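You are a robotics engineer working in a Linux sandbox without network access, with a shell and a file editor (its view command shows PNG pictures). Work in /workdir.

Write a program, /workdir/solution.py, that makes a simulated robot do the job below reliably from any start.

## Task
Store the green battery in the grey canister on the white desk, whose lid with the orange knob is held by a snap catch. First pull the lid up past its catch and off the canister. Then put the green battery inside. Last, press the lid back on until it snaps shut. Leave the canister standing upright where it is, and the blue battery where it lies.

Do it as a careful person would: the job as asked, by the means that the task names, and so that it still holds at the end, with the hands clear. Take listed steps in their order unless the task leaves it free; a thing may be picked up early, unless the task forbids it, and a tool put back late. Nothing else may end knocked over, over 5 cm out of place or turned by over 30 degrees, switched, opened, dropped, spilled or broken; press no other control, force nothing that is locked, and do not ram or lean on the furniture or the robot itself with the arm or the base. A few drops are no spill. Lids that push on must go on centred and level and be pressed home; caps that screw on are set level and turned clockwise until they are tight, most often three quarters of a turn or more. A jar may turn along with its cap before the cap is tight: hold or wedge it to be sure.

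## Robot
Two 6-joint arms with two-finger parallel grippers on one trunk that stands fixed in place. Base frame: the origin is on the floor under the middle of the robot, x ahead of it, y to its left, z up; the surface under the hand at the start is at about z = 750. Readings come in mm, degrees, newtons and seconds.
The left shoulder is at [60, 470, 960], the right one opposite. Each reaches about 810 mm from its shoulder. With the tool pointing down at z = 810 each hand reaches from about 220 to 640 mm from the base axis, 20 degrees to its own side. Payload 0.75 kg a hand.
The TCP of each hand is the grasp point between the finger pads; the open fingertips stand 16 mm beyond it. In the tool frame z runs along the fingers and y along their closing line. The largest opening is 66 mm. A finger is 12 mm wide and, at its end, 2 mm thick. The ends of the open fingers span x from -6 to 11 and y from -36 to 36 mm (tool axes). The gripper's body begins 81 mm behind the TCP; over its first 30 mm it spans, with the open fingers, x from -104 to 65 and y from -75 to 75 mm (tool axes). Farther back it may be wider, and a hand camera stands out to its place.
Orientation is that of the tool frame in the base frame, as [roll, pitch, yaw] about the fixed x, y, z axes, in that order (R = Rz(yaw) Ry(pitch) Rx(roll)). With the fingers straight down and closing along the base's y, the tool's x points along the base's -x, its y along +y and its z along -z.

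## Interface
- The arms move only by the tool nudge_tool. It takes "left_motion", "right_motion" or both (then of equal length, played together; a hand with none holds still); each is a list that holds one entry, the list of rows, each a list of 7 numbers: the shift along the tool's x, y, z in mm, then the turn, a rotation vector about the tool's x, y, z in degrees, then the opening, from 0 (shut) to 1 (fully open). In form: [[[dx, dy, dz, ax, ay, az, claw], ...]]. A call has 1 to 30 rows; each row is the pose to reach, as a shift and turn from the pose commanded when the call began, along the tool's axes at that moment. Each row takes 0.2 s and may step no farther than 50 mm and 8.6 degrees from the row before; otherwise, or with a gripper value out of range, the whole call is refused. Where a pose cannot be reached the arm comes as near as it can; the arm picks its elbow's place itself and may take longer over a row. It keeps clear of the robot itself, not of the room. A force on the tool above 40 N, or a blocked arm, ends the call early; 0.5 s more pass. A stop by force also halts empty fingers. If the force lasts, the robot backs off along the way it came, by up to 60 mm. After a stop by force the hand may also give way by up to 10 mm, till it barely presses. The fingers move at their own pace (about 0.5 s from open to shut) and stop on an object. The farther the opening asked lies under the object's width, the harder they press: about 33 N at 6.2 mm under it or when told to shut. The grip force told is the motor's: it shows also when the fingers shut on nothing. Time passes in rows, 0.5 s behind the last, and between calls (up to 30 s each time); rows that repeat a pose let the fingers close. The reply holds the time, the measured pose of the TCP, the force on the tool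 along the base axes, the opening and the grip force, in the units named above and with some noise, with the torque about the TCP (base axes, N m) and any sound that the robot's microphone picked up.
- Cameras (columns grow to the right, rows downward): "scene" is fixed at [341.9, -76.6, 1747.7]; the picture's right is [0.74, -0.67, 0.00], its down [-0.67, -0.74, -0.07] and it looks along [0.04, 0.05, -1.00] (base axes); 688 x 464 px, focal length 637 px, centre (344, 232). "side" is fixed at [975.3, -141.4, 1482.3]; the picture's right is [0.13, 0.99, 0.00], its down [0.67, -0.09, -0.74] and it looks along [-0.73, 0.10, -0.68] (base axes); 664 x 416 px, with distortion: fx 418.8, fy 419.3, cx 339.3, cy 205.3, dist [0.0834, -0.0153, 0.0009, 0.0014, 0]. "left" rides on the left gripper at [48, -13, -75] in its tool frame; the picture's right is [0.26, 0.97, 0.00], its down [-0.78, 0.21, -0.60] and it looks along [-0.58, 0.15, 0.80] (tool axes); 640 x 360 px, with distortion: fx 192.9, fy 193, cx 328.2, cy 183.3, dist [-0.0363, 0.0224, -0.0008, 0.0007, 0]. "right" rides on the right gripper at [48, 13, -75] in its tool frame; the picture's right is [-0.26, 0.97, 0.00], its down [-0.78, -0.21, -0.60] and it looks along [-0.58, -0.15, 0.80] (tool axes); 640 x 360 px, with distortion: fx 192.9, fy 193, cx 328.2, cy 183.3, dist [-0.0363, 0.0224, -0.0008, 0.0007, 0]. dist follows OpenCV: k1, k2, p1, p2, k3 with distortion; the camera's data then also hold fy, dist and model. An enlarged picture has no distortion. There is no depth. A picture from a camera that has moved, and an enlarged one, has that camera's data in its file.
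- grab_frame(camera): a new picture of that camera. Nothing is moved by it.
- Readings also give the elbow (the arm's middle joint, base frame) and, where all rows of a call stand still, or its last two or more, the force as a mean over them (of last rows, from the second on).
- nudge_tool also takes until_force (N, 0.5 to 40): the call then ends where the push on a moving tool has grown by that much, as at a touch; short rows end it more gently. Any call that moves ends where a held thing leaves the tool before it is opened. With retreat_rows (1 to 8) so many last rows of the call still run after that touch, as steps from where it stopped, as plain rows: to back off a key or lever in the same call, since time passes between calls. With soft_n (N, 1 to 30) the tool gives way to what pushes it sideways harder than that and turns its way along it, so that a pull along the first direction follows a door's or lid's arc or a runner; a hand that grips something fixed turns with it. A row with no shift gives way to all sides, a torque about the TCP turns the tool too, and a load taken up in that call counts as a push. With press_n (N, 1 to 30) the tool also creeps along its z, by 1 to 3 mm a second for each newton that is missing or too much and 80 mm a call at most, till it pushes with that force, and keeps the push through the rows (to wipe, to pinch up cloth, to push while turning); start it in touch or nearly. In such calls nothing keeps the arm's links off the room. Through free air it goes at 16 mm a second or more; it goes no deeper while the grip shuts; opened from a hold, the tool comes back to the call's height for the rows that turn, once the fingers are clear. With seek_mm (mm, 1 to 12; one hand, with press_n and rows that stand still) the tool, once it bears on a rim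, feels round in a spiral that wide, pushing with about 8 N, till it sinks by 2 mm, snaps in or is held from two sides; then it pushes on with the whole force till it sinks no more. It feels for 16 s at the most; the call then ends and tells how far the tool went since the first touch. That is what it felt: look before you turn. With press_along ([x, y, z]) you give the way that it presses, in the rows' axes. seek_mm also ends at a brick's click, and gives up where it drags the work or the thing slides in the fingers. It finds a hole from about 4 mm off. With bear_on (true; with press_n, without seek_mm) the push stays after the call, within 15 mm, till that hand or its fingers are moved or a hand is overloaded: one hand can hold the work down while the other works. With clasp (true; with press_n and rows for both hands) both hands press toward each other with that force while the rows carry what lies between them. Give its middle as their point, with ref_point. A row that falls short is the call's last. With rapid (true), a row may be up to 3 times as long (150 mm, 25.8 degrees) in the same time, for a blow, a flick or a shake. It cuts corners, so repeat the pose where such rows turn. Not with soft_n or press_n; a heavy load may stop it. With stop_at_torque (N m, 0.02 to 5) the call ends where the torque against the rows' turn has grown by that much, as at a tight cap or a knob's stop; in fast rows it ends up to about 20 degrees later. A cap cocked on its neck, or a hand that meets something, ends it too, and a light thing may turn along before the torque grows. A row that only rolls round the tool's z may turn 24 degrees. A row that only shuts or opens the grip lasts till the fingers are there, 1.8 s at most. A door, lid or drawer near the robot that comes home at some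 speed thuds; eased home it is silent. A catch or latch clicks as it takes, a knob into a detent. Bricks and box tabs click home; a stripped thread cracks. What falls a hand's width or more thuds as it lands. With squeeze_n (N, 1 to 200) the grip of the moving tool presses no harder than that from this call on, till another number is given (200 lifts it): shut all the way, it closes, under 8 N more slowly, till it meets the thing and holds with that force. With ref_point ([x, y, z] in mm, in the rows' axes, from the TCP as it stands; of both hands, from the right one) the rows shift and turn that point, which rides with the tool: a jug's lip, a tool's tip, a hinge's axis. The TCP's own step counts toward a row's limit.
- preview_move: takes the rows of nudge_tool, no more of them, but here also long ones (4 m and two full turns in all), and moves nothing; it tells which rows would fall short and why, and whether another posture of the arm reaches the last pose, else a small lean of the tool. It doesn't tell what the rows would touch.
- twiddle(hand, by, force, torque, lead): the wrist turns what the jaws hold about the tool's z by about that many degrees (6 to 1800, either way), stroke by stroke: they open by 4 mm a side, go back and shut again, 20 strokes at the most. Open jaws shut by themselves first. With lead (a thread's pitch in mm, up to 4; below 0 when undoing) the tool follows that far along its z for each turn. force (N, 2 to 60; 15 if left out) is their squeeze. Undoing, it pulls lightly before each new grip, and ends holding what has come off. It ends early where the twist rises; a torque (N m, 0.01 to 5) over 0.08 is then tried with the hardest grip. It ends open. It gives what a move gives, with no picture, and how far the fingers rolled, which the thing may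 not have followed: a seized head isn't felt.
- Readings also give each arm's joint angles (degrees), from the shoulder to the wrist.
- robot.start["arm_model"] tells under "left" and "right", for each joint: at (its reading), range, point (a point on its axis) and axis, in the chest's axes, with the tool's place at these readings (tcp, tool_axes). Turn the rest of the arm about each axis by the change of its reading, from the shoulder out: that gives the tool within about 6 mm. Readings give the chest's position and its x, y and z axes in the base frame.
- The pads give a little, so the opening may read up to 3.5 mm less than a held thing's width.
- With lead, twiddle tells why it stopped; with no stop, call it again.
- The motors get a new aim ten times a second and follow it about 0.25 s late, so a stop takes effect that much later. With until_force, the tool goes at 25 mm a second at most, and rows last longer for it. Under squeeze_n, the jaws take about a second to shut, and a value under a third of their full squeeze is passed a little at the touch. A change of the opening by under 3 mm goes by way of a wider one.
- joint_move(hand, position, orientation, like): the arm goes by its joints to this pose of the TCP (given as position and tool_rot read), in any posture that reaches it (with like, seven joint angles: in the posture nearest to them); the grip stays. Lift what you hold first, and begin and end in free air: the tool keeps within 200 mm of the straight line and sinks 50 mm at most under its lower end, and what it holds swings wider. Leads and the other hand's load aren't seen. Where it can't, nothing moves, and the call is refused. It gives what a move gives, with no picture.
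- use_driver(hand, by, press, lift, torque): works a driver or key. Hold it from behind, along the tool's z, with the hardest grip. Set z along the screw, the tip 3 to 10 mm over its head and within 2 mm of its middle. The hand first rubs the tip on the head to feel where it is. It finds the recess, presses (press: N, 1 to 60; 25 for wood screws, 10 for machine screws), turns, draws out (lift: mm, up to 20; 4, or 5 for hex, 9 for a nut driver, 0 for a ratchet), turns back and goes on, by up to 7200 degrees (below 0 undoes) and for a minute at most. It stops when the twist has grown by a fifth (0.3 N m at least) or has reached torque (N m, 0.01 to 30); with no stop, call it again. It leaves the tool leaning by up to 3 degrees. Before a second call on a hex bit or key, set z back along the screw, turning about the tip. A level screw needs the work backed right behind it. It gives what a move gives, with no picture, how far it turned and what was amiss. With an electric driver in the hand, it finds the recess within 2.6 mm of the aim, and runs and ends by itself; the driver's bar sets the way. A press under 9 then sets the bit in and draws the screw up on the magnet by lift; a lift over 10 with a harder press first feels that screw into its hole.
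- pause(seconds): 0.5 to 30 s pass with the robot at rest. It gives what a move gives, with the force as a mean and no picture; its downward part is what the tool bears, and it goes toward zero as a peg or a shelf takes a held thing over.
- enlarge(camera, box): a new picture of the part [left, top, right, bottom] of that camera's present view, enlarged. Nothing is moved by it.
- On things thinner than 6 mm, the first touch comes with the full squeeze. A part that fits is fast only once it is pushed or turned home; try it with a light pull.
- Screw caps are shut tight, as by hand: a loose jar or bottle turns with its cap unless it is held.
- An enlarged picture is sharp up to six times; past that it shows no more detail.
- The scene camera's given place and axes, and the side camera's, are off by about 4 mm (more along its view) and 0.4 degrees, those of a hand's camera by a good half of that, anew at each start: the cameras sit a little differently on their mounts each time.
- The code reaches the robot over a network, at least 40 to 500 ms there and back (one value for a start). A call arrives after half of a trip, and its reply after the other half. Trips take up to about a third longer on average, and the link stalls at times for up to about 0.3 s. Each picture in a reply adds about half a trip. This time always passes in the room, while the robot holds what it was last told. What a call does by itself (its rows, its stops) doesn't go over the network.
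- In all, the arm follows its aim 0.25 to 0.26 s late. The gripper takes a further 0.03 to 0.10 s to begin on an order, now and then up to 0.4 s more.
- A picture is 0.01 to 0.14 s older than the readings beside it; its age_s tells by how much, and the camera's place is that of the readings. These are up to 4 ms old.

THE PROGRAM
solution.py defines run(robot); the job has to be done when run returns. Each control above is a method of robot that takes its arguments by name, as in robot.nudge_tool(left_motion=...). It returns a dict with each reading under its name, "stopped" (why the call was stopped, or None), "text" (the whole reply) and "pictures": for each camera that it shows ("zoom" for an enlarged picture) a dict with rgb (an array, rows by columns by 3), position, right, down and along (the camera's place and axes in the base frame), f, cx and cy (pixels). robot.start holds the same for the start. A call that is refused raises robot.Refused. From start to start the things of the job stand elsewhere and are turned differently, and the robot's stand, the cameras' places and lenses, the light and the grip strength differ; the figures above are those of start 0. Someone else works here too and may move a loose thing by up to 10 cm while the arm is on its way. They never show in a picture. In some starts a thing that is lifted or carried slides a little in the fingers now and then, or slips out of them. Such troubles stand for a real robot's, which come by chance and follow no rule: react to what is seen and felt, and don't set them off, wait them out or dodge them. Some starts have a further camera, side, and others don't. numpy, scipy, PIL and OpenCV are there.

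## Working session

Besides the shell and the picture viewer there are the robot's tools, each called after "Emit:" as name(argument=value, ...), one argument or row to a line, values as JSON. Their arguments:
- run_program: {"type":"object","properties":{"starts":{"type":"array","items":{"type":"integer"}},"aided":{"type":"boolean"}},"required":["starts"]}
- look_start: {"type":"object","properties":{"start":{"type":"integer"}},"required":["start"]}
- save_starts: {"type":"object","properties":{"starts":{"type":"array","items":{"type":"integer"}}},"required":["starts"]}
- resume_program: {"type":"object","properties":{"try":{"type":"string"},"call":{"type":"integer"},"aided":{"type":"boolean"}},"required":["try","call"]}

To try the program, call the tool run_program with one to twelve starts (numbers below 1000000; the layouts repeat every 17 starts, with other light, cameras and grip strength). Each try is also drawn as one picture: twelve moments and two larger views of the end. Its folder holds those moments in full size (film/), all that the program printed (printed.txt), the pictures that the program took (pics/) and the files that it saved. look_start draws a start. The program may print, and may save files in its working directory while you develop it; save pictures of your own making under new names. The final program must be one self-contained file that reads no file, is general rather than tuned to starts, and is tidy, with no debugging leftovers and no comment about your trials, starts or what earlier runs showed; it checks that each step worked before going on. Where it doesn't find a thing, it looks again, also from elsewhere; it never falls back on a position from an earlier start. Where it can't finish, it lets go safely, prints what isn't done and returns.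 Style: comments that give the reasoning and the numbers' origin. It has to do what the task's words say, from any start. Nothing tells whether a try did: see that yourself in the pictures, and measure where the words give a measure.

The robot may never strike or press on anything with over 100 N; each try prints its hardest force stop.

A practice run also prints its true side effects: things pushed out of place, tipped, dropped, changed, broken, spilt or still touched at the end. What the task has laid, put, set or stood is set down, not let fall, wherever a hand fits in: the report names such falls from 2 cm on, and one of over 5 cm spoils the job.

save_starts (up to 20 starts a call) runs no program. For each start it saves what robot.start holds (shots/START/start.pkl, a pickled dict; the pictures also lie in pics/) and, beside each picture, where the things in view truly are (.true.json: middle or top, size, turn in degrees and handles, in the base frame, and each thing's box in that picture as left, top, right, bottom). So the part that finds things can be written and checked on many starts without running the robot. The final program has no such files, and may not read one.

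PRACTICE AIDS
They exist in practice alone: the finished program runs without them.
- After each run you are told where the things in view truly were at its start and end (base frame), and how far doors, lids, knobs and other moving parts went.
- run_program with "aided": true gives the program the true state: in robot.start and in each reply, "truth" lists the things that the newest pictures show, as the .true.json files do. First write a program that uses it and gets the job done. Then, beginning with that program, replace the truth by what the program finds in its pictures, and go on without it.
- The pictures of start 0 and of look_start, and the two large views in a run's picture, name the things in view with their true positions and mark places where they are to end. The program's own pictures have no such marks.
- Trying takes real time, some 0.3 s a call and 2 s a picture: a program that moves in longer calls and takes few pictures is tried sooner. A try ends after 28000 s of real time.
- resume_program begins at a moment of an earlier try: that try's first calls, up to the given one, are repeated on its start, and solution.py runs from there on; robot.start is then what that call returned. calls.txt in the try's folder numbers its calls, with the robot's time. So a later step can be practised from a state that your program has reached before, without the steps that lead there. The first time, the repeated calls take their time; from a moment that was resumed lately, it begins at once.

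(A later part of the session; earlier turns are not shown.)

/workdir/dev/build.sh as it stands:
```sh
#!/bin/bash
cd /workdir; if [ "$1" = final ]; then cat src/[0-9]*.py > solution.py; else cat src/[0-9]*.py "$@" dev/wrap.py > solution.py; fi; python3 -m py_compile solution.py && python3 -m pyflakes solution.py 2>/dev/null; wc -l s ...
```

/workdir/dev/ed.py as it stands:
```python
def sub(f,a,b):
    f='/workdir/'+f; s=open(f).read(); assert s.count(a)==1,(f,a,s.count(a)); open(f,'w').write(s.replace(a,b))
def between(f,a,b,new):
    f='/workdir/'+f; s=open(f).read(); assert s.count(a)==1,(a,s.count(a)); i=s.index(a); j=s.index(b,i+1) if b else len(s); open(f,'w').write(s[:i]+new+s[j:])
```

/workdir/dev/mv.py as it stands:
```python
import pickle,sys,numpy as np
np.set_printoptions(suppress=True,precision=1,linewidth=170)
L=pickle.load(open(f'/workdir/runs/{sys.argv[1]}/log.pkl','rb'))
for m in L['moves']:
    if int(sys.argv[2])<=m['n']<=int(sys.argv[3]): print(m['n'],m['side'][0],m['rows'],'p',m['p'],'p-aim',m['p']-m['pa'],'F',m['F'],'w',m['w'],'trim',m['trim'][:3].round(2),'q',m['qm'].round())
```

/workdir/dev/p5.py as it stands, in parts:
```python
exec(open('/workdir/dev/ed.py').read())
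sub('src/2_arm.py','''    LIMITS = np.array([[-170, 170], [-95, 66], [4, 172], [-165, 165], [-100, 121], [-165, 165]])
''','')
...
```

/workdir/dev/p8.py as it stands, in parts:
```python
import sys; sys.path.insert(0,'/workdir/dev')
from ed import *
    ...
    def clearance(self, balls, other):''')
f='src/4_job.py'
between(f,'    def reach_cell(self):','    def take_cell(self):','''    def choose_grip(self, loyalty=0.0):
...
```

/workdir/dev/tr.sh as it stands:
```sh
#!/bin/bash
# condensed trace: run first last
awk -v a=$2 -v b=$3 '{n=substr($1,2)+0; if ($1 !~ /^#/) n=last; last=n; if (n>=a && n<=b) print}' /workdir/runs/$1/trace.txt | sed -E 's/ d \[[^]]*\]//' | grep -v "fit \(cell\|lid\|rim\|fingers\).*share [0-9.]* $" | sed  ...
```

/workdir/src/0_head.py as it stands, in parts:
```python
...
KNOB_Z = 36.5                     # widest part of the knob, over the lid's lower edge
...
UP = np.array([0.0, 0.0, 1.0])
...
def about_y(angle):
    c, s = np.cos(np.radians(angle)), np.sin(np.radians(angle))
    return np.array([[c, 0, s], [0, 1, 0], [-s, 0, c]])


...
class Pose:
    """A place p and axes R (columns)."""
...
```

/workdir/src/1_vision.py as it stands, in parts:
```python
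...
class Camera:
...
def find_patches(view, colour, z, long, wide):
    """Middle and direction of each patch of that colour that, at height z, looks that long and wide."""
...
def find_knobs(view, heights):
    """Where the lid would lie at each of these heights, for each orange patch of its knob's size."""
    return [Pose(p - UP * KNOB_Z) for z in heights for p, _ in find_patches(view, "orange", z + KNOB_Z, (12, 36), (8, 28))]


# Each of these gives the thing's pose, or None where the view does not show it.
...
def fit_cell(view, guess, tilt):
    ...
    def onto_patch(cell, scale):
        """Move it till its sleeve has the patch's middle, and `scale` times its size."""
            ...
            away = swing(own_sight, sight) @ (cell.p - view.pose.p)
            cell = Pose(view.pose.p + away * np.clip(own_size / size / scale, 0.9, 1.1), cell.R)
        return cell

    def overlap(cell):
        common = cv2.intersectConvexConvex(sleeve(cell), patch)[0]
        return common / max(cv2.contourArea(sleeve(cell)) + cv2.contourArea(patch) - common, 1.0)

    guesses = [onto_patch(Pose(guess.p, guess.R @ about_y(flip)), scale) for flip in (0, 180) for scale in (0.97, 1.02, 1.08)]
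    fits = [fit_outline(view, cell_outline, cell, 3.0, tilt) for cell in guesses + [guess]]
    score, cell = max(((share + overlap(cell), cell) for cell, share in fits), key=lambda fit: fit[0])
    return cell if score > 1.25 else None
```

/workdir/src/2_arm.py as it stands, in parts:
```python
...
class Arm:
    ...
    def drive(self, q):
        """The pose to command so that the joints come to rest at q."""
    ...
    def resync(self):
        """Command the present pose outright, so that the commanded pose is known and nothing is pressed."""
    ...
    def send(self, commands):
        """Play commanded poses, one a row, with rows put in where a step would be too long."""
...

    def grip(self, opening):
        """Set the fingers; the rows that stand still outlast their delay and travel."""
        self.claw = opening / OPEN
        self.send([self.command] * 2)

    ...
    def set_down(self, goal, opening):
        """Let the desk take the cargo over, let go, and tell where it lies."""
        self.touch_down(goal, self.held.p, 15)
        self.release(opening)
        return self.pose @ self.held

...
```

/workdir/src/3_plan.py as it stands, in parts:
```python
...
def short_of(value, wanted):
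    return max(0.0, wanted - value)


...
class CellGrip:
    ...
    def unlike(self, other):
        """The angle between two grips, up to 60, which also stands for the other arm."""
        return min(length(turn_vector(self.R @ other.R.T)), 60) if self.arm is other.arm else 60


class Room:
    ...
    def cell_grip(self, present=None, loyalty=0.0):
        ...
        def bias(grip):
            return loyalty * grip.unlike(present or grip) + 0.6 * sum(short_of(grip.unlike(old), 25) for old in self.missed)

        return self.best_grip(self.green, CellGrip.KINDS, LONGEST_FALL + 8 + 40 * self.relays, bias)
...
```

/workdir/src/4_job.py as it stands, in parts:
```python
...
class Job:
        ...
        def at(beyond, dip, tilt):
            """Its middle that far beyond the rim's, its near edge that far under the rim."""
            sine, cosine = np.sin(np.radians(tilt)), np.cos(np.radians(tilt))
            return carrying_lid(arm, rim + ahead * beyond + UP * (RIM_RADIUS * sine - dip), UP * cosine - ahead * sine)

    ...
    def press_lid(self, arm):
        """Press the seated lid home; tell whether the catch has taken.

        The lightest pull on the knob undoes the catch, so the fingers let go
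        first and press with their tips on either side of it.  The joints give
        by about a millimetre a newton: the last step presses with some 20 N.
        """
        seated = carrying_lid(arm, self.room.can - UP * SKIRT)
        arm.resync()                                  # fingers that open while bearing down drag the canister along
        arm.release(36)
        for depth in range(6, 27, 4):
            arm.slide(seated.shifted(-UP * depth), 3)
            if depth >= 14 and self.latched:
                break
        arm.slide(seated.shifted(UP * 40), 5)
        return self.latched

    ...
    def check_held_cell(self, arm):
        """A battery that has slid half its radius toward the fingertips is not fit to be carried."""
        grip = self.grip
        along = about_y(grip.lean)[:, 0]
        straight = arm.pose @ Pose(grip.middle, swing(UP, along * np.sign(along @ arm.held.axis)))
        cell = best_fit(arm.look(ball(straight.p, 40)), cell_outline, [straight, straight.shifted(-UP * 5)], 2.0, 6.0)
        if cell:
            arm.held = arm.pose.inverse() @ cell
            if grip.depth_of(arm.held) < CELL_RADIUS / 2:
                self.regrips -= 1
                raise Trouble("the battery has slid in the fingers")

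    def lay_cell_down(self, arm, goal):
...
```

```bash
cd /workdir; dev/tr.sh 031_start123 84 185 | grep -v settle; echo; python3 dev/mv.py 031_start123 94 106;  python3 dev/mv.py 031_start123 122 131; echo; python3 dev/mv.py 031_start124 118 128; dev/tr.sh 031_start114 52 75; python3 dev/mv.py 031_start114 60 70; grep -h depth_of runs/0[23][0-9]_*/trace.txt | awk '{print $NF}' | sort -n | tr '\n' ' '
```

```text
#86 t105 << choose_grip right 27 40 fall 39.0 slant 0 [421.9 118.7 757. ] [ 64.  63.  50. -31.  38.  56.]
#89 t117  can [382, -64, 817] t0 y47 | aa  [429, 126, 757] t74 y-152 
#91 t117 << level [438.3 110.6 753.9] skew [ 3.6 -3.  -0.1]
#91 t117 << choose_grip right 29 40 fall 40.0 slant 10 [438.3 110.6 753.9] [ 62.  63.  50. -28.  36.  51.]
#94 t122 << level [439.5 112.2 754.9] skew [ 3.6 -3.1 -0.1]
#100 touch [1.  2.2 0.5] F [ 4.6 11.8 -1.9] lag,Fz [(-1.6, 7.7), (0.1, 5.5), (0.7, 6.5), (3.1, 8.4), (5.5, 11.2)]
#101 grip right (0,) -> 13.3
#103 t131  can [382, -64, 817] t0 y47 | aa  [427, 122, 776] t78 y-143 
#103 t131 << depth_of 2.9
Trouble: the battery has slid in the fingers.
#103 t131 >> free_hands
#104 nudge_tool {'stopped': 'stopped in row 7 (right hand): the held thing left the tool; the commanded pose is now the measured one'}
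Trouble: the right arm's move ended early: the battery slipped out of the fingers.
#105 t134 >> free_hands
#106 t137 >> store_cell
#110 t146  can [382, -64, 817] t0 y47 | aa  [404, 107, 757] t121 y-135
#115 t146 << choose_grip right 54 28 fall 41.0 slant 10 [398.   98.1 757. ] [59. 58. 55.  3. 42.  2.]
#119 t158  can [382, -64, 817] t0 y47 | aa  [404, 107, 757] t121 y-135 
#119 t158 << level [409.7  97.4 756.7] skew [ 3.4 -2.1  0.1]
#119 t158 << choose_grip right 57 28 fall 42.0 slant 20 [409.7  97.4 756.7] [57. 59. 53.  5. 42. -3.]
#121 t161 << level [410.4  97.9 757.9] skew [ 3.4 -2.3  0. ]
#128 touch [1.5 0.7 1. ] F [-6.5 -9.1 -2.4] lag,Fz [(1.2, 4.5), (-0.7, 4.4), (0.7, 7.0), (3.2, 8.4), (6.0, 9.8)]
#129 grip right (0,) -> 13.3
#131 t171  can [382, -64, 817] t0 y47 | aa  [403, 101, 775] t119 y-121 
#131 t171 << depth_of 2.1
Trouble: the battery has slid in the fingers.
#131 t171 >> free_hands
#132 t174 >> lay_cell_down right
#142 touch [2.2 3.  7.7] F [ -9.6 -14.6  -1.2] lag,Fz [(0.2, 6.3), (2.7, 10.4), (4.8, 10.8), (7.2, 11.5), (10.0, 11.4)]
#143 grip right (34.0,) -> 33.9
#143 t185 << set_down [414.  101.6 756.9]
#144 t186 >> store_cell
#148 t195  can [382, -64, 817] t0 y47 | aa  [408, 110, 757] t112 y-116
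#153 t195 << choose_grip right 54 28 fall 41.0 slant -10 [403.5 100.4 757. ] [59. 59. 54.  2. 41.  2.]
#157 t207  can [382, -64, 817] t0 y47 | aa  [408, 110, 757] t112 y-116 
#157 t207 << level [413.7  99.4 756.4] skew [ 3.4 -1.3  0.1]
#157 t207 << choose_grip right 55 28 fall 41.0 slant 0 [413.7  99.4 756.4] [57. 59. 54.  4. 40. -1.]
#159 t211 << level [415.   99.5 757.5] skew [ 3.4 -1.7  0. ]
#165 touch [2.2 0.2 1. ] F [-12.  -18.2   0.5] lag,Fz [(3.6, 6.3), (-0.6, 3.9), (1.1, 5.1), (3.4, 8.3), (5.9, 9.7)]
#166 grip right (0,) -> 13.3
#167 t220 >> lower_cell_in right
#169 t225  can [382, -64, 817] t0 y47 | aa  [395, -54, 938] t106 y-123 
#171 t225 << level [381.3 -67.  886.3] skew [ 2. -2.  0.]
#173 t227  can [382, -64, 817] t0 y47 | aa  [387, -53, 937] t107 y-123 
#173 t227 << level [380.6 -68.9 885.9] skew [ 2.1 -1.3  0. ]
#175 t230  can [382, -64, 817] t0 y47 | aa  [386, -54, 878] t107 y-122 
#179 grip right (18,) -> 18.2
#182 t241 << cell_inside True
#182 t241 >> put_lid_on
#185 t247  can [381, -64, 817] t0 y47 | aa  [386, -58, 761] t106 y-122

95 r 3 p [425.5 103.6 768.8] p-aim [-0.6 -1.3 -1.6] F [-12.6 -23.5   7.7] w 30.8 trim [-0.1  0.   0.7] q [ 62.  63.  50. -27.  37.  50.]
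96 r 1 p [426.3 106.1 770.5] p-aim [0.2 1.2 0.1] F [-13.7 -25.9   5.5] w 30.8 trim [-0.1  0.   0.5] q [ 62.  63.  49. -27.  37.  50.]
97 r 2 p [426.5 106.2 766.1] p-aim [0.4 1.3 0.7] F [-13.5 -25.2   6.5] w 30.8 trim [-0.1  0.   0.5] q [ 62.  64.  48. -27.  37.  50.]
98 r 1 p [426.6 106.3 766. ] p-aim [0.5 1.4 3.1] F [-11.  -22.9   8.4] w 30.4 trim [-0.1  0.   0.5] q [ 62.  64.  49. -27.  37.  50.]
99 r 1 p [427.  106.8 765.9] p-aim [0.9 1.9 5.5] F [-12.7 -25.1  11.2] w 30.4 trim [-0.1  0.   0.5] q [ 62.  64.  48. -28.  37.  50.]
101 r 2 p [427.  107.2 766. ] p-aim [-0.   0.4  0.1] F [ 6.3 15.1  0.8] w 13.3 trim [0. 0. 0.] q [ 62.  64.  48. -27.  36.  50.]
102 r 7 p [425.2 102.2 795. ] p-aim [ -0.9  -2.7 -10.4] F [  7.6  13.2 -10.3] w 12.9 trim [0. 0. 0.] q [ 62.  60.  49. -25.  40.  48.]
105 r 7 p [424.2 100.6 831.2] p-aim [ 0.  -0.1  0. ] F [ 0.8  2.1 -0.9] w 0.0 trim [0. 0. 0.] q [ 62.  57.  49. -23.  44.  45.]
106 r 10 p [423.1  99.3 867.6] p-aim [-1.1 -1.3 -8.6] F [-0.8 -1.2 -8.9] w 0.0 trim [0. 0. 0.] q [ 62.  54.  46. -21.  51.  41.]
122 r 3 p [402.6  87.8 776.3] p-aim [-0.5  0.9  2.5] F [-12.9 -19.7   4.6] w 33.9 trim [0. 0. 0.] q [58. 59. 52.  4. 43. -2.]
123 r 1 p [403.4  87.2 775. ] p-aim [0.3 0.3 1.2] F [3.9 6.9 4.5] w 33.9 trim [-0.1  0.   0.4] q [57. 59. 53.  5. 43. -3.]
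124 r 1 p [403.5  86.7 773.1] p-aim [ 0.4 -0.2 -0.7] F [4.  7.1 4.4] w 33.9 trim [-0.1  0.   0.6] q [57. 59. 53.  5. 42. -3.]
125 r 2 p [403.1  86.4 769.5] p-aim [-0.  -0.5  0.7] F [ -9.3 -14.1   7. ] w 33.9 trim [-0.1  0.   0.6] q [57. 59. 53.  5. 42. -3.]
126 r 1 p [403.2  86.4 769.5] p-aim [ 0.1 -0.5  3.2] F [-13.8 -21.3   8.4] w 33.9 trim [-0.1  0.   0.6] q [57. 59. 53.  5. 42. -3.]
127 r 1 p [404.2  87.4 769.8] p-aim [1.1 0.5 6. ] F [-15.1 -26.1   9.8] w 33.9 trim [-0.1  0.   0.6] q [57. 59. 53.  5. 42. -3.]
129 r 2 p [404.2  87.9 770. ] p-aim [0.  0.5 0.2] F [ 1.9  3.  -0.1] w 13.3 trim [0. 0. 0.] q [57. 60. 52.  5. 42. -3.]
130 r 7 p [403.7  85.2 803.8] p-aim [ 0.6 -1.7 -5. ] F [ 9.  12.3 -8.6] w 13.3 trim [0. 0. 0.] q [57. 56. 52.  4. 46. -2.]

118 r 5 p [ 327.9 -130.6  924.4] p-aim [ 0.  -0.1  0.2] F [-10.  -12.6  -3.3] w 19.6 trim [ 0.1  0.  -0.2] q [52. 15. 96. -2. 64.  2.]
119 r 4 p [ 330.4 -128.2  920.3] p-aim [ 0.3 -0.5 -0.2] F [ -9.5 -14.   -3.6] w 19.6 trim [ 0.1  0.  -0.2] q [52. 19. 92. -2. 69.  2.]
120 r 3 p [ 330.5 -127.2  916.3] p-aim [ 0.4  0.4 -0.3] F [ -9.1 -13.6  -2.9] w 19.6 trim [ 0.1  0.  -0.2] q [52. 20. 90. -2. 70.  1.]
121 r 3 p [ 331.3 -126.4  914.9] p-aim [1.8 2.  2.3] F [ 7.7  8.1 13.9] w 19.6 trim [ 0.1  0.  -0.2] q [52. 20. 91. -2. 70.  1.]
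124 r 2 p [ 331.3 -126.1  915. ] p-aim [0.  0.3 0.1] F [2.4 2.8 1.3] w 35.3 trim [0. 0. 0.] q [52. 20. 91. -2. 70.  1.]
125 r 2 p [ 332.5 -125.4  911.6] p-aim [1.2 0.8 2.4] F [2.4 1.7 8.8] w 35.3 trim [0. 0. 0.] q [52. 21. 91. -2. 69.  2.]
126 r 2 p [ 332.9 -124.9  911.1] p-aim [1.6 1.3 5.9] F [ 5.   4.7 18.1] w 35.3 trim [0. 0. 0.] q [52. 20. 91. -2. 69.  2.]
127 r 2 p [ 333.3 -124.3  911.1] p-aim [2.  1.9 9.9] F [ 4.1  4.3 21.1] w 35.3 trim [0. 0. 0.] q [52. 20. 91. -2. 68.  2.]
128 r 11 p [ 329.9 -126.5  951.5] p-aim [-1.4 -0.3 -3.7] F [-1.4 -0.8 -9.7] w 35.3 trim [0. 0. 0.] q [53. 18. 86. -2. 77.  1.]
#54 t85  can [335, -1, 817] t0 y5 | aa  [547, 20, 757] t0 y-176 
#56 t85 << level [548.2  23.8 755. ] skew [-0.3 -1.5  0.2]
#56 t85 << choose_grip left -3 36 fall 40.0 slant -10 [548.2  23.8 755. ] [-51.  62.  52.  34.  47. -67.]
#57 settle True rounds 0 [ 0.8 -0.8  3. ] -> [ 0.8 -0.8  3. ] [-0.4  0.1 -0. ] q [-50.  59.  52.  33.  48. -65.]
#58 t89 << level [547.9  25.4 755.1] skew [-0.3 -1.8  0.2]
#60 settle True rounds 1 [ 0.4 -1.9  3.5] -> [-0.2 -0.5  0.8] [-0.5 -0.   0.2] q [-50.  60.  53.  34.  46. -67.]
#64 touch [ 0.7 -0.9  1.7] F [-9.1 12.7  0.8] lag,Fz [(3.5, 4.9), (0.8, 5.2), (1.1, 7.7), (3.6, 9.8), (5.9, 11.0)]
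#65 grip left (0,) -> 13.3
#67 t100  can [335, -1, 817] t0 y5 | aa  [546, 20, 789] t0 y173 
#67 t100 << depth_of 7.7
#67 t100 >> lower_cell_in left
#68 nudge_tool {'stopped': 'stopped in row 9 (left hand): the held thing left the tool; the commanded pose is now the measured one'}
Trouble: the left arm's move ended early: the battery slipped out of the fingers.
#69 t104 >> free_hands
#70 t107 >> store_cell
#74 t115  can [335, -1, 817] t0 y5 | aa  [444, 67, 757] t16 y48
60 l 1 p [532.5  25.8 771.6] p-aim [-0.3 -0.5  0.8] F [ 0.6 -2.1  5.2] w 31.1 trim [0.1 0.  0.5] q [-50.  60.  53.  34.  46. -67.]
61 l 2 p [532.3  27.  766.9] p-aim [-0.5  0.7  1.1] F [-14.3  17.    7.7] w 31.1 trim [0.1 0.  0.5] q [-50.  61.  53.  34.  46. -67.]
62 l 1 p [532.4  26.2 766.9] p-aim [-0.4 -0.1  3.6] F [-14.2  15.9   9.8] w 30.7 trim [0.1 0.  0.5] q [-50.  61.  53.  34.  46. -67.]
63 l 1 p [533.3  25.3 766.7] p-aim [ 0.5 -1.   5.9] F [-16.7  18.2  11. ] w 30.3 trim [0.1 0.  0.5] q [-50.  61.  53.  34.  46. -67.]
65 l 2 p [533.1  25.3 767.3] p-aim [-0.2  0.   0.6] F [-1.3 -0.1  0.2] w 13.3 trim [0. 0. 0.] q [-50.  61.  52.  34.  47. -67.]
66 l 7 p [531.4  27.4 799.2] p-aim [-1.4  1.1 -6.6] F [ 14.1 -17.4  -8.1] w 13.3 trim [0. 0. 0.] q [-50.  57.  53.  32.  49. -65.]
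69 l 25 p [536.2  16.2 894.1] p-aim [ 0.5 -0.2 -1.1] F [ 10.  -14.5  -0.1] w 0.0 trim [0. 0. 0.] q [-51.  49.  53.  31.  51. -62.]
70 l 9 p [535.4  17.1 932.1] p-aim [-0.8  0.9 -7. ] F [ 0.7 -1.  -9.4] w 0.0 trim [0. 0. 0.] q [-51.  47.  49.  29.  57. -58.]
2.1 2.9 4.1 4.5 4.5 4.6 4.9 5.1 5.1 5.2 5.2 5.3 5.4 5.5 5.5 5.9 5.9 6.0 6.0 6.0 6.1 6.2 6.2 6.5 6.6 6.6 6.7 6.8 6.8 6.9 6.9 7.0 7.1 7.1 7.2 7.2 7.2 7.3 7.3 7.3 7.3 7.4 7.4 7.5 7.5 7.5 7.6 7.6 7.6 7.7 7.7 7.7 7.7 7.8 7.8 7.8 7.9 8.0 8.0 8.4 8.4 
```

```bash
cd /workdir; cat > dev/p9.py <<'EOF'
import sys; sys.path.insert(0,'/workdir/dev')
from ed import *
f='src/4_job.py'
sub(f,'''                self.regrips -= 1
''','''                self.regrips -= 1
                self.room.green = arm.set_down(grip.at(self.room.green.p), grip.opening)
''')
sub(f,'''"""A battery that has slid half its radius toward the fingertips is not fit to be carried."""''',
'''"""Lay back a battery that has slid half its radius toward the fingertips: it is not fit to be carried."""''')
EOF
python3 dev/p9.py; dev/build.sh; awk 'length>120{print FILENAME":"FNR": "length}' src/*.py
```

```text
1537 solution.py
src/1_vision.py:281: 123
src/1_vision.py:335: 126
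src/3_plan.py:226: 124
```

Emit:
run_program(
  starts=[123,126,127,128,129,130,131,132,133,134,135,140],
  aided=true,
)

```text
start 123: the program ran to its end; ended at 253 s after 196 calls; force stops 0; side effects: none; picture: runs/032_start123/film.png
truly, at the start (base frame, mm): canister middle [383.0, -63.0, 817.0], turned 46.0 degrees; aa battery middle [562.0, 39.0, 757.0], turned -162.0 degrees; lid middle [383.0, -63.0, 893.0], turned 46.0 degrees; aa battery middle [337.0, -165.0, 757.0], turned -45.0 degrees
truly, at the end (base frame, mm): canister middle [384.0, -59.0, 817.0], turned 47.0 degrees; aa battery middle [379.0, -64.0, 761.0], turned -123.0 degrees; lid middle [384.0, -59.0, 893.0], turned 53.0 degrees; aa battery middle [337.0, -165.0, 757.0], turned -45.0 degrees
truly, parts that move: ctrl key slides from 0 (shut) to 2 (open) mm: -0 at the start, -0 to -0 on the way, -0 at the end; shift key slides from 0 (shut) to 2 (open) mm: -0 at the start, -0 to -0 on the way, -0 at the end; caps key slides from 0 (shut) to 2 (open) mm: -0 at the start, -0 to -0 on the way, -0 at the end; tab key slides from 0 (shut) to 2 (open) mm: -0 at the start, -0 to -0 on the way, -0 at the end; esc key slides from 0 (shut) to 2 (open) mm: -0 at the start, -0 to -0 on the way, -0 at the end; alt key slides from 0 (shut) to 2 (open) mm: -0 at the start, -0 to -0 on the way, -0 at the end; letter a key slides from 0 (shut) to 2 (open) mm: -0 at the start, -0 to -0 on the way, -0 at the end; one key slides from 0 (shut) to 2 (open) mm: -0 at the start, -0 to -0 on the way, -0 at the end
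#24 'pop'}; #145 Trouble: the right arm's move ended early: the lid slipped out of the fingers.
#187 'snap'}; #196 Done: the green battery is in the canister and the lid has snapped shut.

start 126: the program ran to its end; ended at 157 s after 121 calls; force stops 0; side effects: none; picture: runs/032_start126/film.png
truly, at the start (base frame, mm): canister middle [352.0, -74.0, 817.0], turned -139.0 degrees; aa battery middle [521.0, -68.0, 757.0], turned 31.0 degrees; lid middle [352.0, -74.0, 893.0], turned -139.0 degrees; aa battery middle [358.0, -318.0, 757.0], turned -45.0 degrees
truly, at the end (base frame, mm): canister middle [353.0, -69.0, 817.0], turned -138.0 degrees; aa battery middle [353.0, -72.0, 761.0], turned 50.0 degrees; lid middle [353.0, -68.0, 892.0], turned -140.0 degrees; aa battery middle [358.0, -318.0, 757.0], turned -45.0 degrees
truly, parts that move: ctrl key slides from 0 (shut) to 2 (open) mm: -0 at the start, -0 to -0 on the way, -0 at the end; shift key slides from 0 (shut) to 2 (open) mm: -0 at the start, -0 to -0 on the way, -0 at the end; caps key slides from 0 (shut) to 2 (open) mm: -0 at the start, -0 to -0 on the way, -0 at the end; tab key slides from 0 (shut) to 2 (open) mm: -0 at the start, -0 to -0 on the way, -0 at the end; esc key slides from 0 (shut) to 2 (open) mm: -0 at the start, -0 to -0 on the way, -0 at the end; letter a key slides from 0 (shut) to 2 (open) mm: -0 at the start, -0 to -0 on the way, -0 at the end; one key slides from 0 (shut) to 2 (open) mm: -0 at the start, -0 to -0 on the way, -0 at the end; letter q key slides from 0 (shut) to 2 (open) mm: -0 at the start, -0 to -0 on the way, -0 at the end
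#20 'pop'}; #112 'snap'}; #121 Done: the green battery is in the canister and the lid has snapped shut.

start 127: the program ran to its end; ended at 160 s after 125 calls; force stops 0; side effects: none; picture: runs/032_start127/film.png
truly, at the start (base frame, mm): canister middle [294.0, -86.0, 817.0], turned -98.0 degrees; aa battery middle [488.0, -18.0, 757.0], turned -169.0 degrees; lid middle [294.0, -86.0, 893.0], turned -98.0 degrees; aa battery middle [268.0, -235.0, 757.0], turned -45.0 degrees
truly, at the end (base frame, mm): canister middle [296.0, -84.0, 817.0], turned -98.0 degrees; aa battery middle [297.0, -82.0, 761.0], turned -122.0 degrees; lid middle [296.0, -84.0, 892.0], turned -97.0 degrees; aa battery middle [268.0, -235.0, 757.0], turned -45.0 degrees
truly, parts that move: ctrl key slides from 0 (shut) to 2 (open) mm: -0 at the start, -0 to -0 on the way, -0 at the end; caps key slides from 0 (shut) to 2 (open) mm: -0 at the start, -0 to -0 on the way, -0 at the end; shift key slides from 0 (shut) to 2 (open) mm: -0 at the start, -0 to -0 on the way, -0 at the end; tab key slides from 0 (shut) to 2 (open) mm: -0 at the start, -0 to -0 on the way, -0 at the end; esc key slides from 0 (shut) to 2 (open) mm: -0 at the start, -0 to -0 on the way, -0 at the end
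#22 'pop'}; #116 'snap'}; #118 'pop'}; #119 'snap'}; #125 Done: the green battery is in the canister and the lid has snapped shut.

start 128: the program ran to its end; ended at 180 s after 125 calls; force stops 0; side effects: none; picture: runs/032_start128/film.png
truly, at the start (base frame, mm): canister middle [315.0, -18.0, 817.0], turned -149.0 degrees; aa battery middle [557.0, 107.0, 757.0], turned -113.0 degrees; lid middle [315.0, -18.0, 893.0], turned -149.0 degrees; aa battery middle [202.0, -163.0, 757.0], turned -45.0 degrees
truly, at the end (base frame, mm): canister middle [315.0, -13.0, 817.0], turned -149.0 degrees; aa battery middle [312.0, -6.0, 761.0], turned -69.0 degrees; aa battery middle [202.0, -163.0, 757.0], turned -45.0 degrees; lid middle [315.0, -13.0, 892.0], turned -149.0 degrees
#21 'pop'}; #116 'snap'}; #125 Done: the green battery is in the canister and the lid has snapped shut.

start 129: the program ran to its end; ended at 232 s after 168 calls; force stops 0; side effects: none; picture: runs/032_start129/film.png
truly, at the start (base frame, mm): canister middle [261.0, -76.0, 817.0], turned -109.0 degrees; aa battery middle [494.0, 74.0, 757.0], turned 52.0 degrees; lid middle [261.0, -76.0, 893.0], turned -109.0 degrees; aa battery middle [211.0, -171.0, 757.0], turned -45.0 degrees
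truly, at the end (base frame, mm): canister middle [262.0, -72.0, 817.0], turned -109.0 degrees; aa battery middle [260.0, -66.0, 761.0], turned 59.0 degrees; lid middle [262.0, -72.0, 893.0], turned -108.0 degrees; aa battery middle [211.0, -171.0, 757.0], turned -45.0 degrees
truly, parts that move: ctrl key slides from 0 (shut) to 2 (open) mm: -0 at the start, -0 to -0 on the way, -0 at the end; caps key slides from 0 (shut) to 2 (open) mm: -0 at the start, -0 to -0 on the way, -0 at the end; shift key slides from 0 (shut) to 2 (open) mm: -0 at the start, -0 to -0 on the way, -0 at the end; tab key slides from 0 (shut) to 2 (open) mm: -0 at the start, -0 to -0 on the way, -0 at the end; esc key slides from 0 (shut) to 2 (open) mm: -0 at the start, -0 to -0 on the way, -0 at the end; one key slides from 0 (shut) to 2 (open) mm: -0 at the start, -0 to -0 on the way, -0 at the end; letter q key slides from 0 (shut) to 2 (open) mm: -0 at the start, -0 to -0 on the way, -0 at the end; letter a key slides from 0 (shut) to 2 (open) mm: -0 at the start, -0 to -0 on the way, -0 at the end
#21 'pop'}; #83 Trouble: the battery has slid in the fingers.
#159 'snap'}; #168 Done: the green battery is in the canister and the lid has snapped shut.

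start 130: the program ran to its end; ended at 175 s after 127 calls; force stops 0; side effects: none; picture: runs/032_start130/film.png
truly, at the start (base frame, mm): canister middle [333.0, 5.0, 817.0], turned -14.0 degrees; aa battery middle [496.0, -79.0, 757.0], turned -124.0 degrees; lid middle [333.0, 5.0, 893.0], turned -14.0 degrees; aa battery middle [293.0, -209.0, 757.0], turned -45.0 degrees
truly, at the end (base frame, mm): canister middle [334.0, 5.0, 817.0], turned -15.0 degrees; aa battery middle [330.0, -3.0, 761.0], turned -112.0 degrees; aa battery middle [293.0, -209.0, 757.0], turned -45.0 degrees; lid middle [334.0, 5.0, 893.0], turned -14.0 degrees
truly, parts that move: ctrl key slides from 0 (shut) to 2 (open) mm: -0 at the start, -0 to -0 on the way, -0 at the end; caps key slides from 0 (shut) to 2 (open) mm: -0 at the start, -0 to -0 on the way, -0 at the end; tab key slides from 0 (shut) to 2 (open) mm: -0 at the start, -0 to -0 on the way, -0 at the end; esc key slides from 0 (shut) to 2 (open) mm: -0 at the start, -0 to -0 on the way, -0 at the end; one key slides from 0 (shut) to 2 (open) mm: -0 at the start, -0 to -0 on the way, -0 at the end; letter q key slides from 0 (shut) to 2 (open) mm: -0 at the start, -0 to -0 on the way, -0 at the end; two key slides from 0 (shut) to 2 (open) mm: -0 at the start, -0 to -0 on the way, -0 at the end; letter w key slides from 0 (shut) to 2 (open) mm: -0 at the start, -0 to -0 on the way, -0 at the end
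#22 'pop'}; #118 'snap'}; #127 Done: the green battery is in the canister and the lid has snapped shut.

start 131: the program ran to its end; ended at 339 s after 197 calls; force stops 0; side effects: none; picture: runs/032_start131/film.png
truly, at the start (base frame, mm): canister middle [337.0, 0.0, 817.0], turned 5.0 degrees; aa battery middle [547.0, 20.0, 757.0], turned -176.0 degrees; lid middle [337.0, 0.0, 893.0], turned 5.0 degrees; aa battery middle [333.0, -169.0, 757.0], turned -45.0 degrees
truly, at the end (base frame, mm): canister middle [337.0, 4.0, 817.0], turned 5.0 degrees; aa battery middle [329.0, 8.0, 761.0], turned 123.0 degrees; lid middle [338.0, 4.0, 892.0], turned 4.0 degrees; aa battery middle [333.0, -169.0, 757.0], turned -45.0 degrees
truly, parts that move: ctrl key slides from 0 (shut) to 2 (open) mm: -0 at the start, -0 to -0 on the way, -0 at the end; caps key slides from 0 (shut) to 2 (open) mm: -0 at the start, -0 to -0 on the way, -0 at the end; esc key slides from 0 (shut) to 2 (open) mm: -0 at the start, -0 to -0 on the way, -0 at the end; tab key slides from 0 (shut) to 2 (open) mm: -0 at the start, -0 to -0 on the way, -0 at the end; shift key slides from 0 (shut) to 2 (open) mm: -0 at the start, -0 to -0 on the way, -0 at the end; one key slides from 0 (shut) to 2 (open) mm: -0 at the start, -0 to -0 on the way, -0 at the end; letter q key slides from 0 (shut) to 2 (open) mm: -0 at the start, -0 to -0 on the way, -0 at the end; letter a key slides from 0 (shut) to 2 (open) mm: -0 at the start, -0 to -0 on the way, -0 at the end
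#20 'pop'}; #75 Trouble: the battery has slid in the fingers.
#112 Trouble: the battery has slid in the fingers.
#188 'snap'}; #190 'pop'}; #191 'snap'}; #197 Done: the green battery is in the canister and the lid has snapped shut.

start 132: the program ran to its end; ended at 183 s after 125 calls; force stops 0; side effects: none; picture: runs/032_start132/film.png
truly, at the start (base frame, mm): canister middle [328.0, -89.0, 817.0], turned 129.0 degrees; aa battery middle [518.0, -49.0, 757.0], turned 111.0 degrees; lid middle [328.0, -89.0, 893.0], turned 129.0 degrees; aa battery middle [328.0, -246.0, 757.0], turned -45.0 degrees
truly, at the end (base frame, mm): canister middle [331.0, -88.0, 817.0], turned 128.0 degrees; aa battery middle [331.0, -90.0, 761.0], turned 57.0 degrees; lid middle [331.0, -88.0, 893.0], turned 128.0 degrees; aa battery middle [328.0, -246.0, 757.0], turned -45.0 degrees
truly, parts that move: ctrl key slides from 0 (shut) to 2 (open) mm: -0 at the start, -0 to -0 on the way, -0 at the end; shift key slides from 0 (shut) to 2 (open) mm: -0 at the start, -0 to -0 on the way, -0 at the end; caps key slides from 0 (shut) to 2 (open) mm: -0 at the start, -0 to -0 on the way, -0 at the end; tab key slides from 0 (shut) to 2 (open) mm: -0 at the start, -0 to -0 on the way, -0 at the end; esc key slides from 0 (shut) to 2 (open) mm: -0 at the start, -0 to -0 on the way, -0 at the end
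#21 'pop'}; #116 'snap'}; #125 Done: the green battery is in the canister and the lid has snapped shut.

start 133: the program ran to its end; ended at 183 s after 127 calls; force stops 0; side effects: none; picture: runs/032_start133/film.png
truly, at the start (base frame, mm): canister middle [313.0, -38.0, 817.0], turned 88.0 degrees; aa battery middle [525.0, -17.0, 757.0], turned 67.0 degrees; lid middle [313.0, -38.0, 893.0], turned 88.0 degrees; aa battery middle [233.0, -264.0, 757.0], turned -45.0 degrees
truly, at the end (base frame, mm): canister middle [312.0, -36.0, 817.0], turned 87.0 degrees; aa battery middle [308.0, -46.0, 761.0], turned 56.0 degrees; aa battery middle [233.0, -264.0, 757.0], turned -45.0 degrees; lid middle [312.0, -36.0, 892.0], turned 89.0 degrees
truly, parts that move: shift key slides from 0 (shut) to 2 (open) mm: -0 at the start, -0 to -0 on the way, -0 at the end; caps key slides from 0 (shut) to 2 (open) mm: -0 at the start, -0 to -0 on the way, -0 at the end; tab key slides from 0 (shut) to 2 (open) mm: -0 at the start, -0 to -0 on the way, -0 at the end; esc key slides from 0 (shut) to 2 (open) mm: -0 at the start, -0 to -0 on the way, -0 at the end; one key slides from 0 (shut) to 2 (open) mm: -0 at the start, -0 to -0 on the way, -0 at the end; letter a key slides from 0 (shut) to 2 (open) mm: -0 at the start, -0 to -0 on the way, -0 at the end; letter q key slides from 0 (shut) to 2 (open) mm: -0 at the start, -0 to -0 on the way, -0 at the end
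#24 'pop'}; #118 'snap'}; #127 Done: the green battery is in the canister and the lid has snapped shut.

start 134: the program ran to its end; ended at 282 s after 164 calls; force stops 0; side effects: none; picture: runs/032_start134/film.png
truly, at the start (base frame, mm): canister middle [327.0, -106.0, 817.0], turned 113.0 degrees; aa battery middle [452.0, -33.0, 757.0], turned -111.0 degrees; lid middle [327.0, -106.0, 893.0], turned 113.0 degrees; aa battery middle [258.0, -244.0, 757.0], turned -45.0 degrees
truly, at the end (base frame, mm): canister middle [327.0, -107.0, 817.0], turned 113.0 degrees; aa battery middle [322.0, -113.0, 761.0], turned 59.0 degrees; lid middle [327.0, -107.0, 893.0], turned 113.0 degrees; aa battery middle [258.0, -244.0, 757.0], turned -45.0 degrees
truly, parts that move: ctrl key slides from 0 (shut) to 2 (open) mm: -0 at the start, -0 to -0 on the way, -0 at the end; shift key slides from 0 (shut) to 2 (open) mm: -0 at the start, -0 to -0 on the way, -0 at the end; caps key slides from 0 (shut) to 2 (open) mm: -0 at the start, -0 to -0 on the way, -0 at the end; tab key slides from 0 (shut) to 2 (open) mm: -0 at the start, -0 to -0 on the way, -0 at the end; esc key slides from 0 (shut) to 2 (open) mm: -0 at the start, -0 to -0 on the way, -0 at the end; alt key slides from 0 (shut) to 2 (open) mm: -0 at the start, -0 to -0 on the way, -0 at the end; letter a key slides from 0 (shut) to 2 (open) mm: -0 at the start, -0 to -0 on the way, -0 at the end; letter z key slides from 0 (shut) to 2 (open) mm: -0 at the start, -0 to -0 on the way, -0 at the end
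#21 'pop'}; #155 'snap'}; #164 Done: the green battery is in the canister and the lid has snapped shut.

start 135: the program ran to its end; ended at 189 s after 128 calls; force stops 0; side effects: none; picture: runs/032_start135/film.png
truly, at the start (base frame, mm): canister middle [358.0, -113.0, 817.0], turned -139.0 degrees; aa battery middle [632.0, -138.0, 757.0], turned -7.0 degrees; lid middle [358.0, -113.0, 893.0], turned -139.0 degrees; aa battery middle [353.0, -243.0, 757.0], turned -45.0 degrees
truly, at the end (base frame, mm): canister middle [357.0, -111.0, 817.0], turned -137.0 degrees; aa battery middle [355.0, -111.0, 761.0], turned 51.0 degrees; lid middle [357.0, -111.0, 893.0], turned -139.0 degrees; aa battery middle [353.0, -243.0, 757.0], turned -45.0 degrees
truly, parts that move: ctrl key slides from 0 (shut) to 2 (open) mm: -0 at the start, -0 to -0 on the way, -0 at the end; shift key slides from 0 (shut) to 2 (open) mm: -0 at the start, -0 to -0 on the way, -0 at the end; caps key slides from 0 (shut) to 2 (open) mm: -0 at the start, -0 to -0 on the way, -0 at the end; tab key slides from 0 (shut) to 2 (open) mm: -0 at the start, -0 to -0 on the way, -0 at the end; alt key slides from 0 (shut) to 2 (open) mm: -0 at the start, -0 to -0 on the way, -0 at the end; esc key slides from 0 (shut) to 2 (open) mm: -0 at the start, -0 to -0 on the way, -0 at the end; letter z key slides from 0 (shut) to 2 (open) mm: -0 at the start, -0 to -0 on the way, -0 at the end; letter a key slides from 0 (shut) to 2 (open) mm: -0 at the start, -0 to -0 on the way, -0 at the end
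#21 'pop'}; #119 'snap'}; #128 Done: the green battery is in the canister and the lid has snapped shut.

start 140: the program ran to its end; ended at 309 s after 201 calls; force stops 0; side effects: none; picture: runs/032_start140/film.png
truly, at the start (base frame, mm): canister middle [383.0, -63.0, 817.0], turned 46.0 degrees; aa battery middle [562.0, 39.0, 757.0], turned -162.0 degrees; lid middle [383.0, -63.0, 893.0], turned 46.0 degrees; aa battery middle [337.0, -165.0, 757.0], turned -45.0 degrees
truly, at the end (base frame, mm): canister middle [383.0, -60.0, 817.0], turned 48.0 degrees; aa battery middle [380.0, -59.0, 761.0], turned -119.0 degrees; lid middle [383.0, -60.0, 892.0], turned 48.0 degrees; aa battery middle [337.0, -165.0, 757.0], turned -45.0 degrees
truly, parts that move: ctrl key slides from 0 (shut) to 2 (open) mm: -0 at the start, -0 to -0 on the way, -0 at the end; shift key slides from 0 (shut) to 2 (open) mm: -0 at the start, -0 to -0 on the way, -0 at the end; caps key slides from 0 (shut) to 2 (open) mm: -0 at the start, -0 to -0 on the way, -0 at the end; tab key slides from 0 (shut) to 2 (open) mm: -0 at the start, -0 to -0 on the way, -0 at the end; alt key slides from 0 (shut) to 2 (open) mm: -0 at the start, -0 to -0 on the way, -0 at the end
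#21 'pop'}; #192 'snap'}; #194 'pop'}; #195 'snap'}; #201 Done: the green battery is in the canister and the lid has snapped shut.
```

```bash
cd /workdir; dev/tr.sh 032_start129 54 106 | grep "choose\|depth\|touch\|grip\|can "; echo; dev/tr.sh 032_start131 48 136 | grep "choose\|depth\|touch\|grip\|can "
cat > dev/p10.py <<'EOF'
import sys; sys.path.insert(0,'/workdir/dev')
from ed import *
f='src/2_arm.py'
sub(f,'''    def grip(self, opening):''','''    def ease_off(self):
        """Aim at where the joints are; their lead stays, so the tool stops pressing but does not pull."""
        self.aim = self.joints
        self.send([self.drive(self.joints)])

    def grip(self, opening):''')
sub('src/4_job.py','        arm.resync()                                  # fingers','        arm.ease_off()                                # fingers')
f='src/1_vision.py'
sub(f,'''    return [Pose(p - UP * KNOB_Z) for z in heights for p, _ in find_patches(view, "orange", z + KNOB_Z, (12, 36), (8, 28))]
''','''    return [Pose(p - UP * KNOB_Z)
            for z in heights for p, _ in find_patches(view, "orange", z + KNOB_Z, (12, 36), (8, 28))]
''')
sub(f,'''    guesses = [onto_patch(Pose(guess.p, guess.R @ about_y(flip)), scale) for flip in (0, 180) for scale in (0.97, 1.02, 1.08)]
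''','''    guesses = [onto_patch(Pose(guess.p, guess.R @ about_y(flip)), scale)
               for flip in (0, 180) for scale in (0.97, 1.02, 1.08)]
''')
sub('src/3_plan.py','''            return loyalty * grip.unlike(present or grip) + 0.6 * sum(short_of(grip.unlike(old), 25) for old in self.missed)
''','''            like_missed = sum(short_of(grip.unlike(old), 25) for old in self.missed)
            return loyalty * grip.unlike(present or grip) + 0.6 * like_missed
''')
EOF
python3 dev/p10.py; dev/build.sh
```

```text
#54 t74  can [261, -76, 817] t0 y-109 | aa  [494, 74, 757] t0 y52 
#56 t74 << choose_grip right 55 40 fall 39.0 slant 0 [489.5  79.8 765.7] [51. 58. 60.  7. 21. -9.]
#67 touch [ 0.3  0.9 -0.4] F [-6.4 -8.5  0.1] lag,Fz [(2.2, 4.2), (-0.2, 5.2), (-0.4, 6.7), (2.1, 7.8), (4.4, 10.2)]
#68 grip right (0,) -> 12.9
#70 t91  can [261, -76, 817] t0 y-109 | aa  [490, 70, 777] t29 y55 
#70 t91 << depth_of 2.8
#82 touch [0.3 3.6 5.8] F [ -8.7 -10.    0. ] lag,Fz [(0.5, 7.2), (3.0, 7.6), (5.5, 11.0), (7.9, 10.9), (10.3, 12.5)]
#83 grip right (28.0,) -> 27.9
#88 t116  can [261, -76, 817] t0 y-109 | aa  [496, 75, 757] t17 y53
#91 t116 << choose_grip right 52 40 fall 39.0 slant 0 [505.6  87.1 757. ] [51. 62. 53.  2. 23. -3.]
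#94 t127  can [261, -76, 817] t0 y-109 | aa  [496, 75, 757] t17 y53 
#96 t127 << choose_grip right 56 40 fall 39.0 slant 0 [492.1  81.  765.7] [ 51.  59.  59.   8.  22. -11.]
#106 touch [ 0.1  1.4 -0.1] F [-4.2 -6.   0.2] lag,Fz [(1.6, 4.7), (0.6, 6.2), (0.7, 6.7), (2.3, 7.3), (4.7, 9.7)]

#48 t73 << choose_grip left -16 36 fall 41.0 slant -20 [551.5   9.1 757. ] [-49.  60.  55.  32.  38. -55.]
#51 t87  can [336, -2, 817] t0 y5 | aa  [547, 20, 757] t0 y-176 
#53 t87 << choose_grip left -13 36 fall 41.0 slant -20 [548.6  24.3 755.2] [-49.  58.  59.  31.  38. -56.]
#63 touch [ 0.1 -1.4  0.8] F [ 1.7 -1.1 -1.4] lag,Fz [(-1.3, 3.7), (-0.3, 5.0), (2.2, 4.5), (3.1, 6.2), (5.7, 9.0)]
#64 grip left (0,) -> 13.2
#66 t108  can [336, -2, 817] t0 y5 | aa  [547, 21, 782] t19 y165 
#66 t108 << depth_of 1.9
#74 touch [ 1.4 -3.9  9.3] F [-3.7  5.4 -0.4] lag,Fz [(5.8, 6.0), (8.1, 7.1), (8.2, 8.9), (7.5, 9.1), (9.2, 8.7)]
#75 grip left (34.0,) -> 34.1
#80 t133  can [336, -2, 817] t0 y5 | aa  [550, 12, 757] t24 y164
#83 t133 << choose_grip left -16 36 fall 40.0 slant 0 [554.3   2.  757. ] [-49.  61.  52.  28.  40. -50.]
#86 t146  can [336, -2, 817] t0 y5 | aa  [550, 12, 757] t24 y164 
#88 t146 << choose_grip left -13 32 fall 40.0 slant 0 [551.7  17.1 755.6] [-48.  61.  53.  25.  43. -50.]
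#98 touch [ 1.4 -1.9  1.9] F [-9.3 12.4 -0.5] lag,Fz [(-3.8, 2.0), (0.5, 3.3), (6.4, 4.2), (5.8, 5.2), (6.9, 6.4)]
#99 grip left (0,) -> 13.0
#101 t166  can [336, -2, 817] t0 y5 | aa  [547, 13, 787] t26 y163 
#101 t166 << depth_of 3.4
#111 touch [ 3.8 -1.6  2.2] F [-7.5  8.7  0.5] lag,Fz [(0.7, 2.9), (1.5, 4.9), (2.8, 5.7), (4.7, 6.8), (7.1, 7.5)]
#112 grip left (28.0,) -> 28.1
#117 t194  can [336, -2, 817] t0 y5 | aa  [554, 17, 757] t39 y163
#120 t194 << choose_grip left -17 36 fall 40.0 slant 0 [557.8   7.2 757. ] [-49.  61.  54.  29.  38. -51.]
#123 t208  can [336, -2, 817] t0 y5 | aa  [554, 17, 757] t39 y163 
#125 t208 << choose_grip left -14 36 fall 40.0 slant 0 [555.2  21.6 755.3] [-48.  59.  58.  31.  37. -55.]
#133 touch [ 0.4 -1.5  3.2] F [-3.5  3.6 -1.1] lag,Fz [(2.0, 5.5), (1.0, 4.9), (3.6, 5.0), (5.8, 9.8), (8.2, 12.3)]
#134 grip left (0,) -> 13.0
1545 solution.py
```

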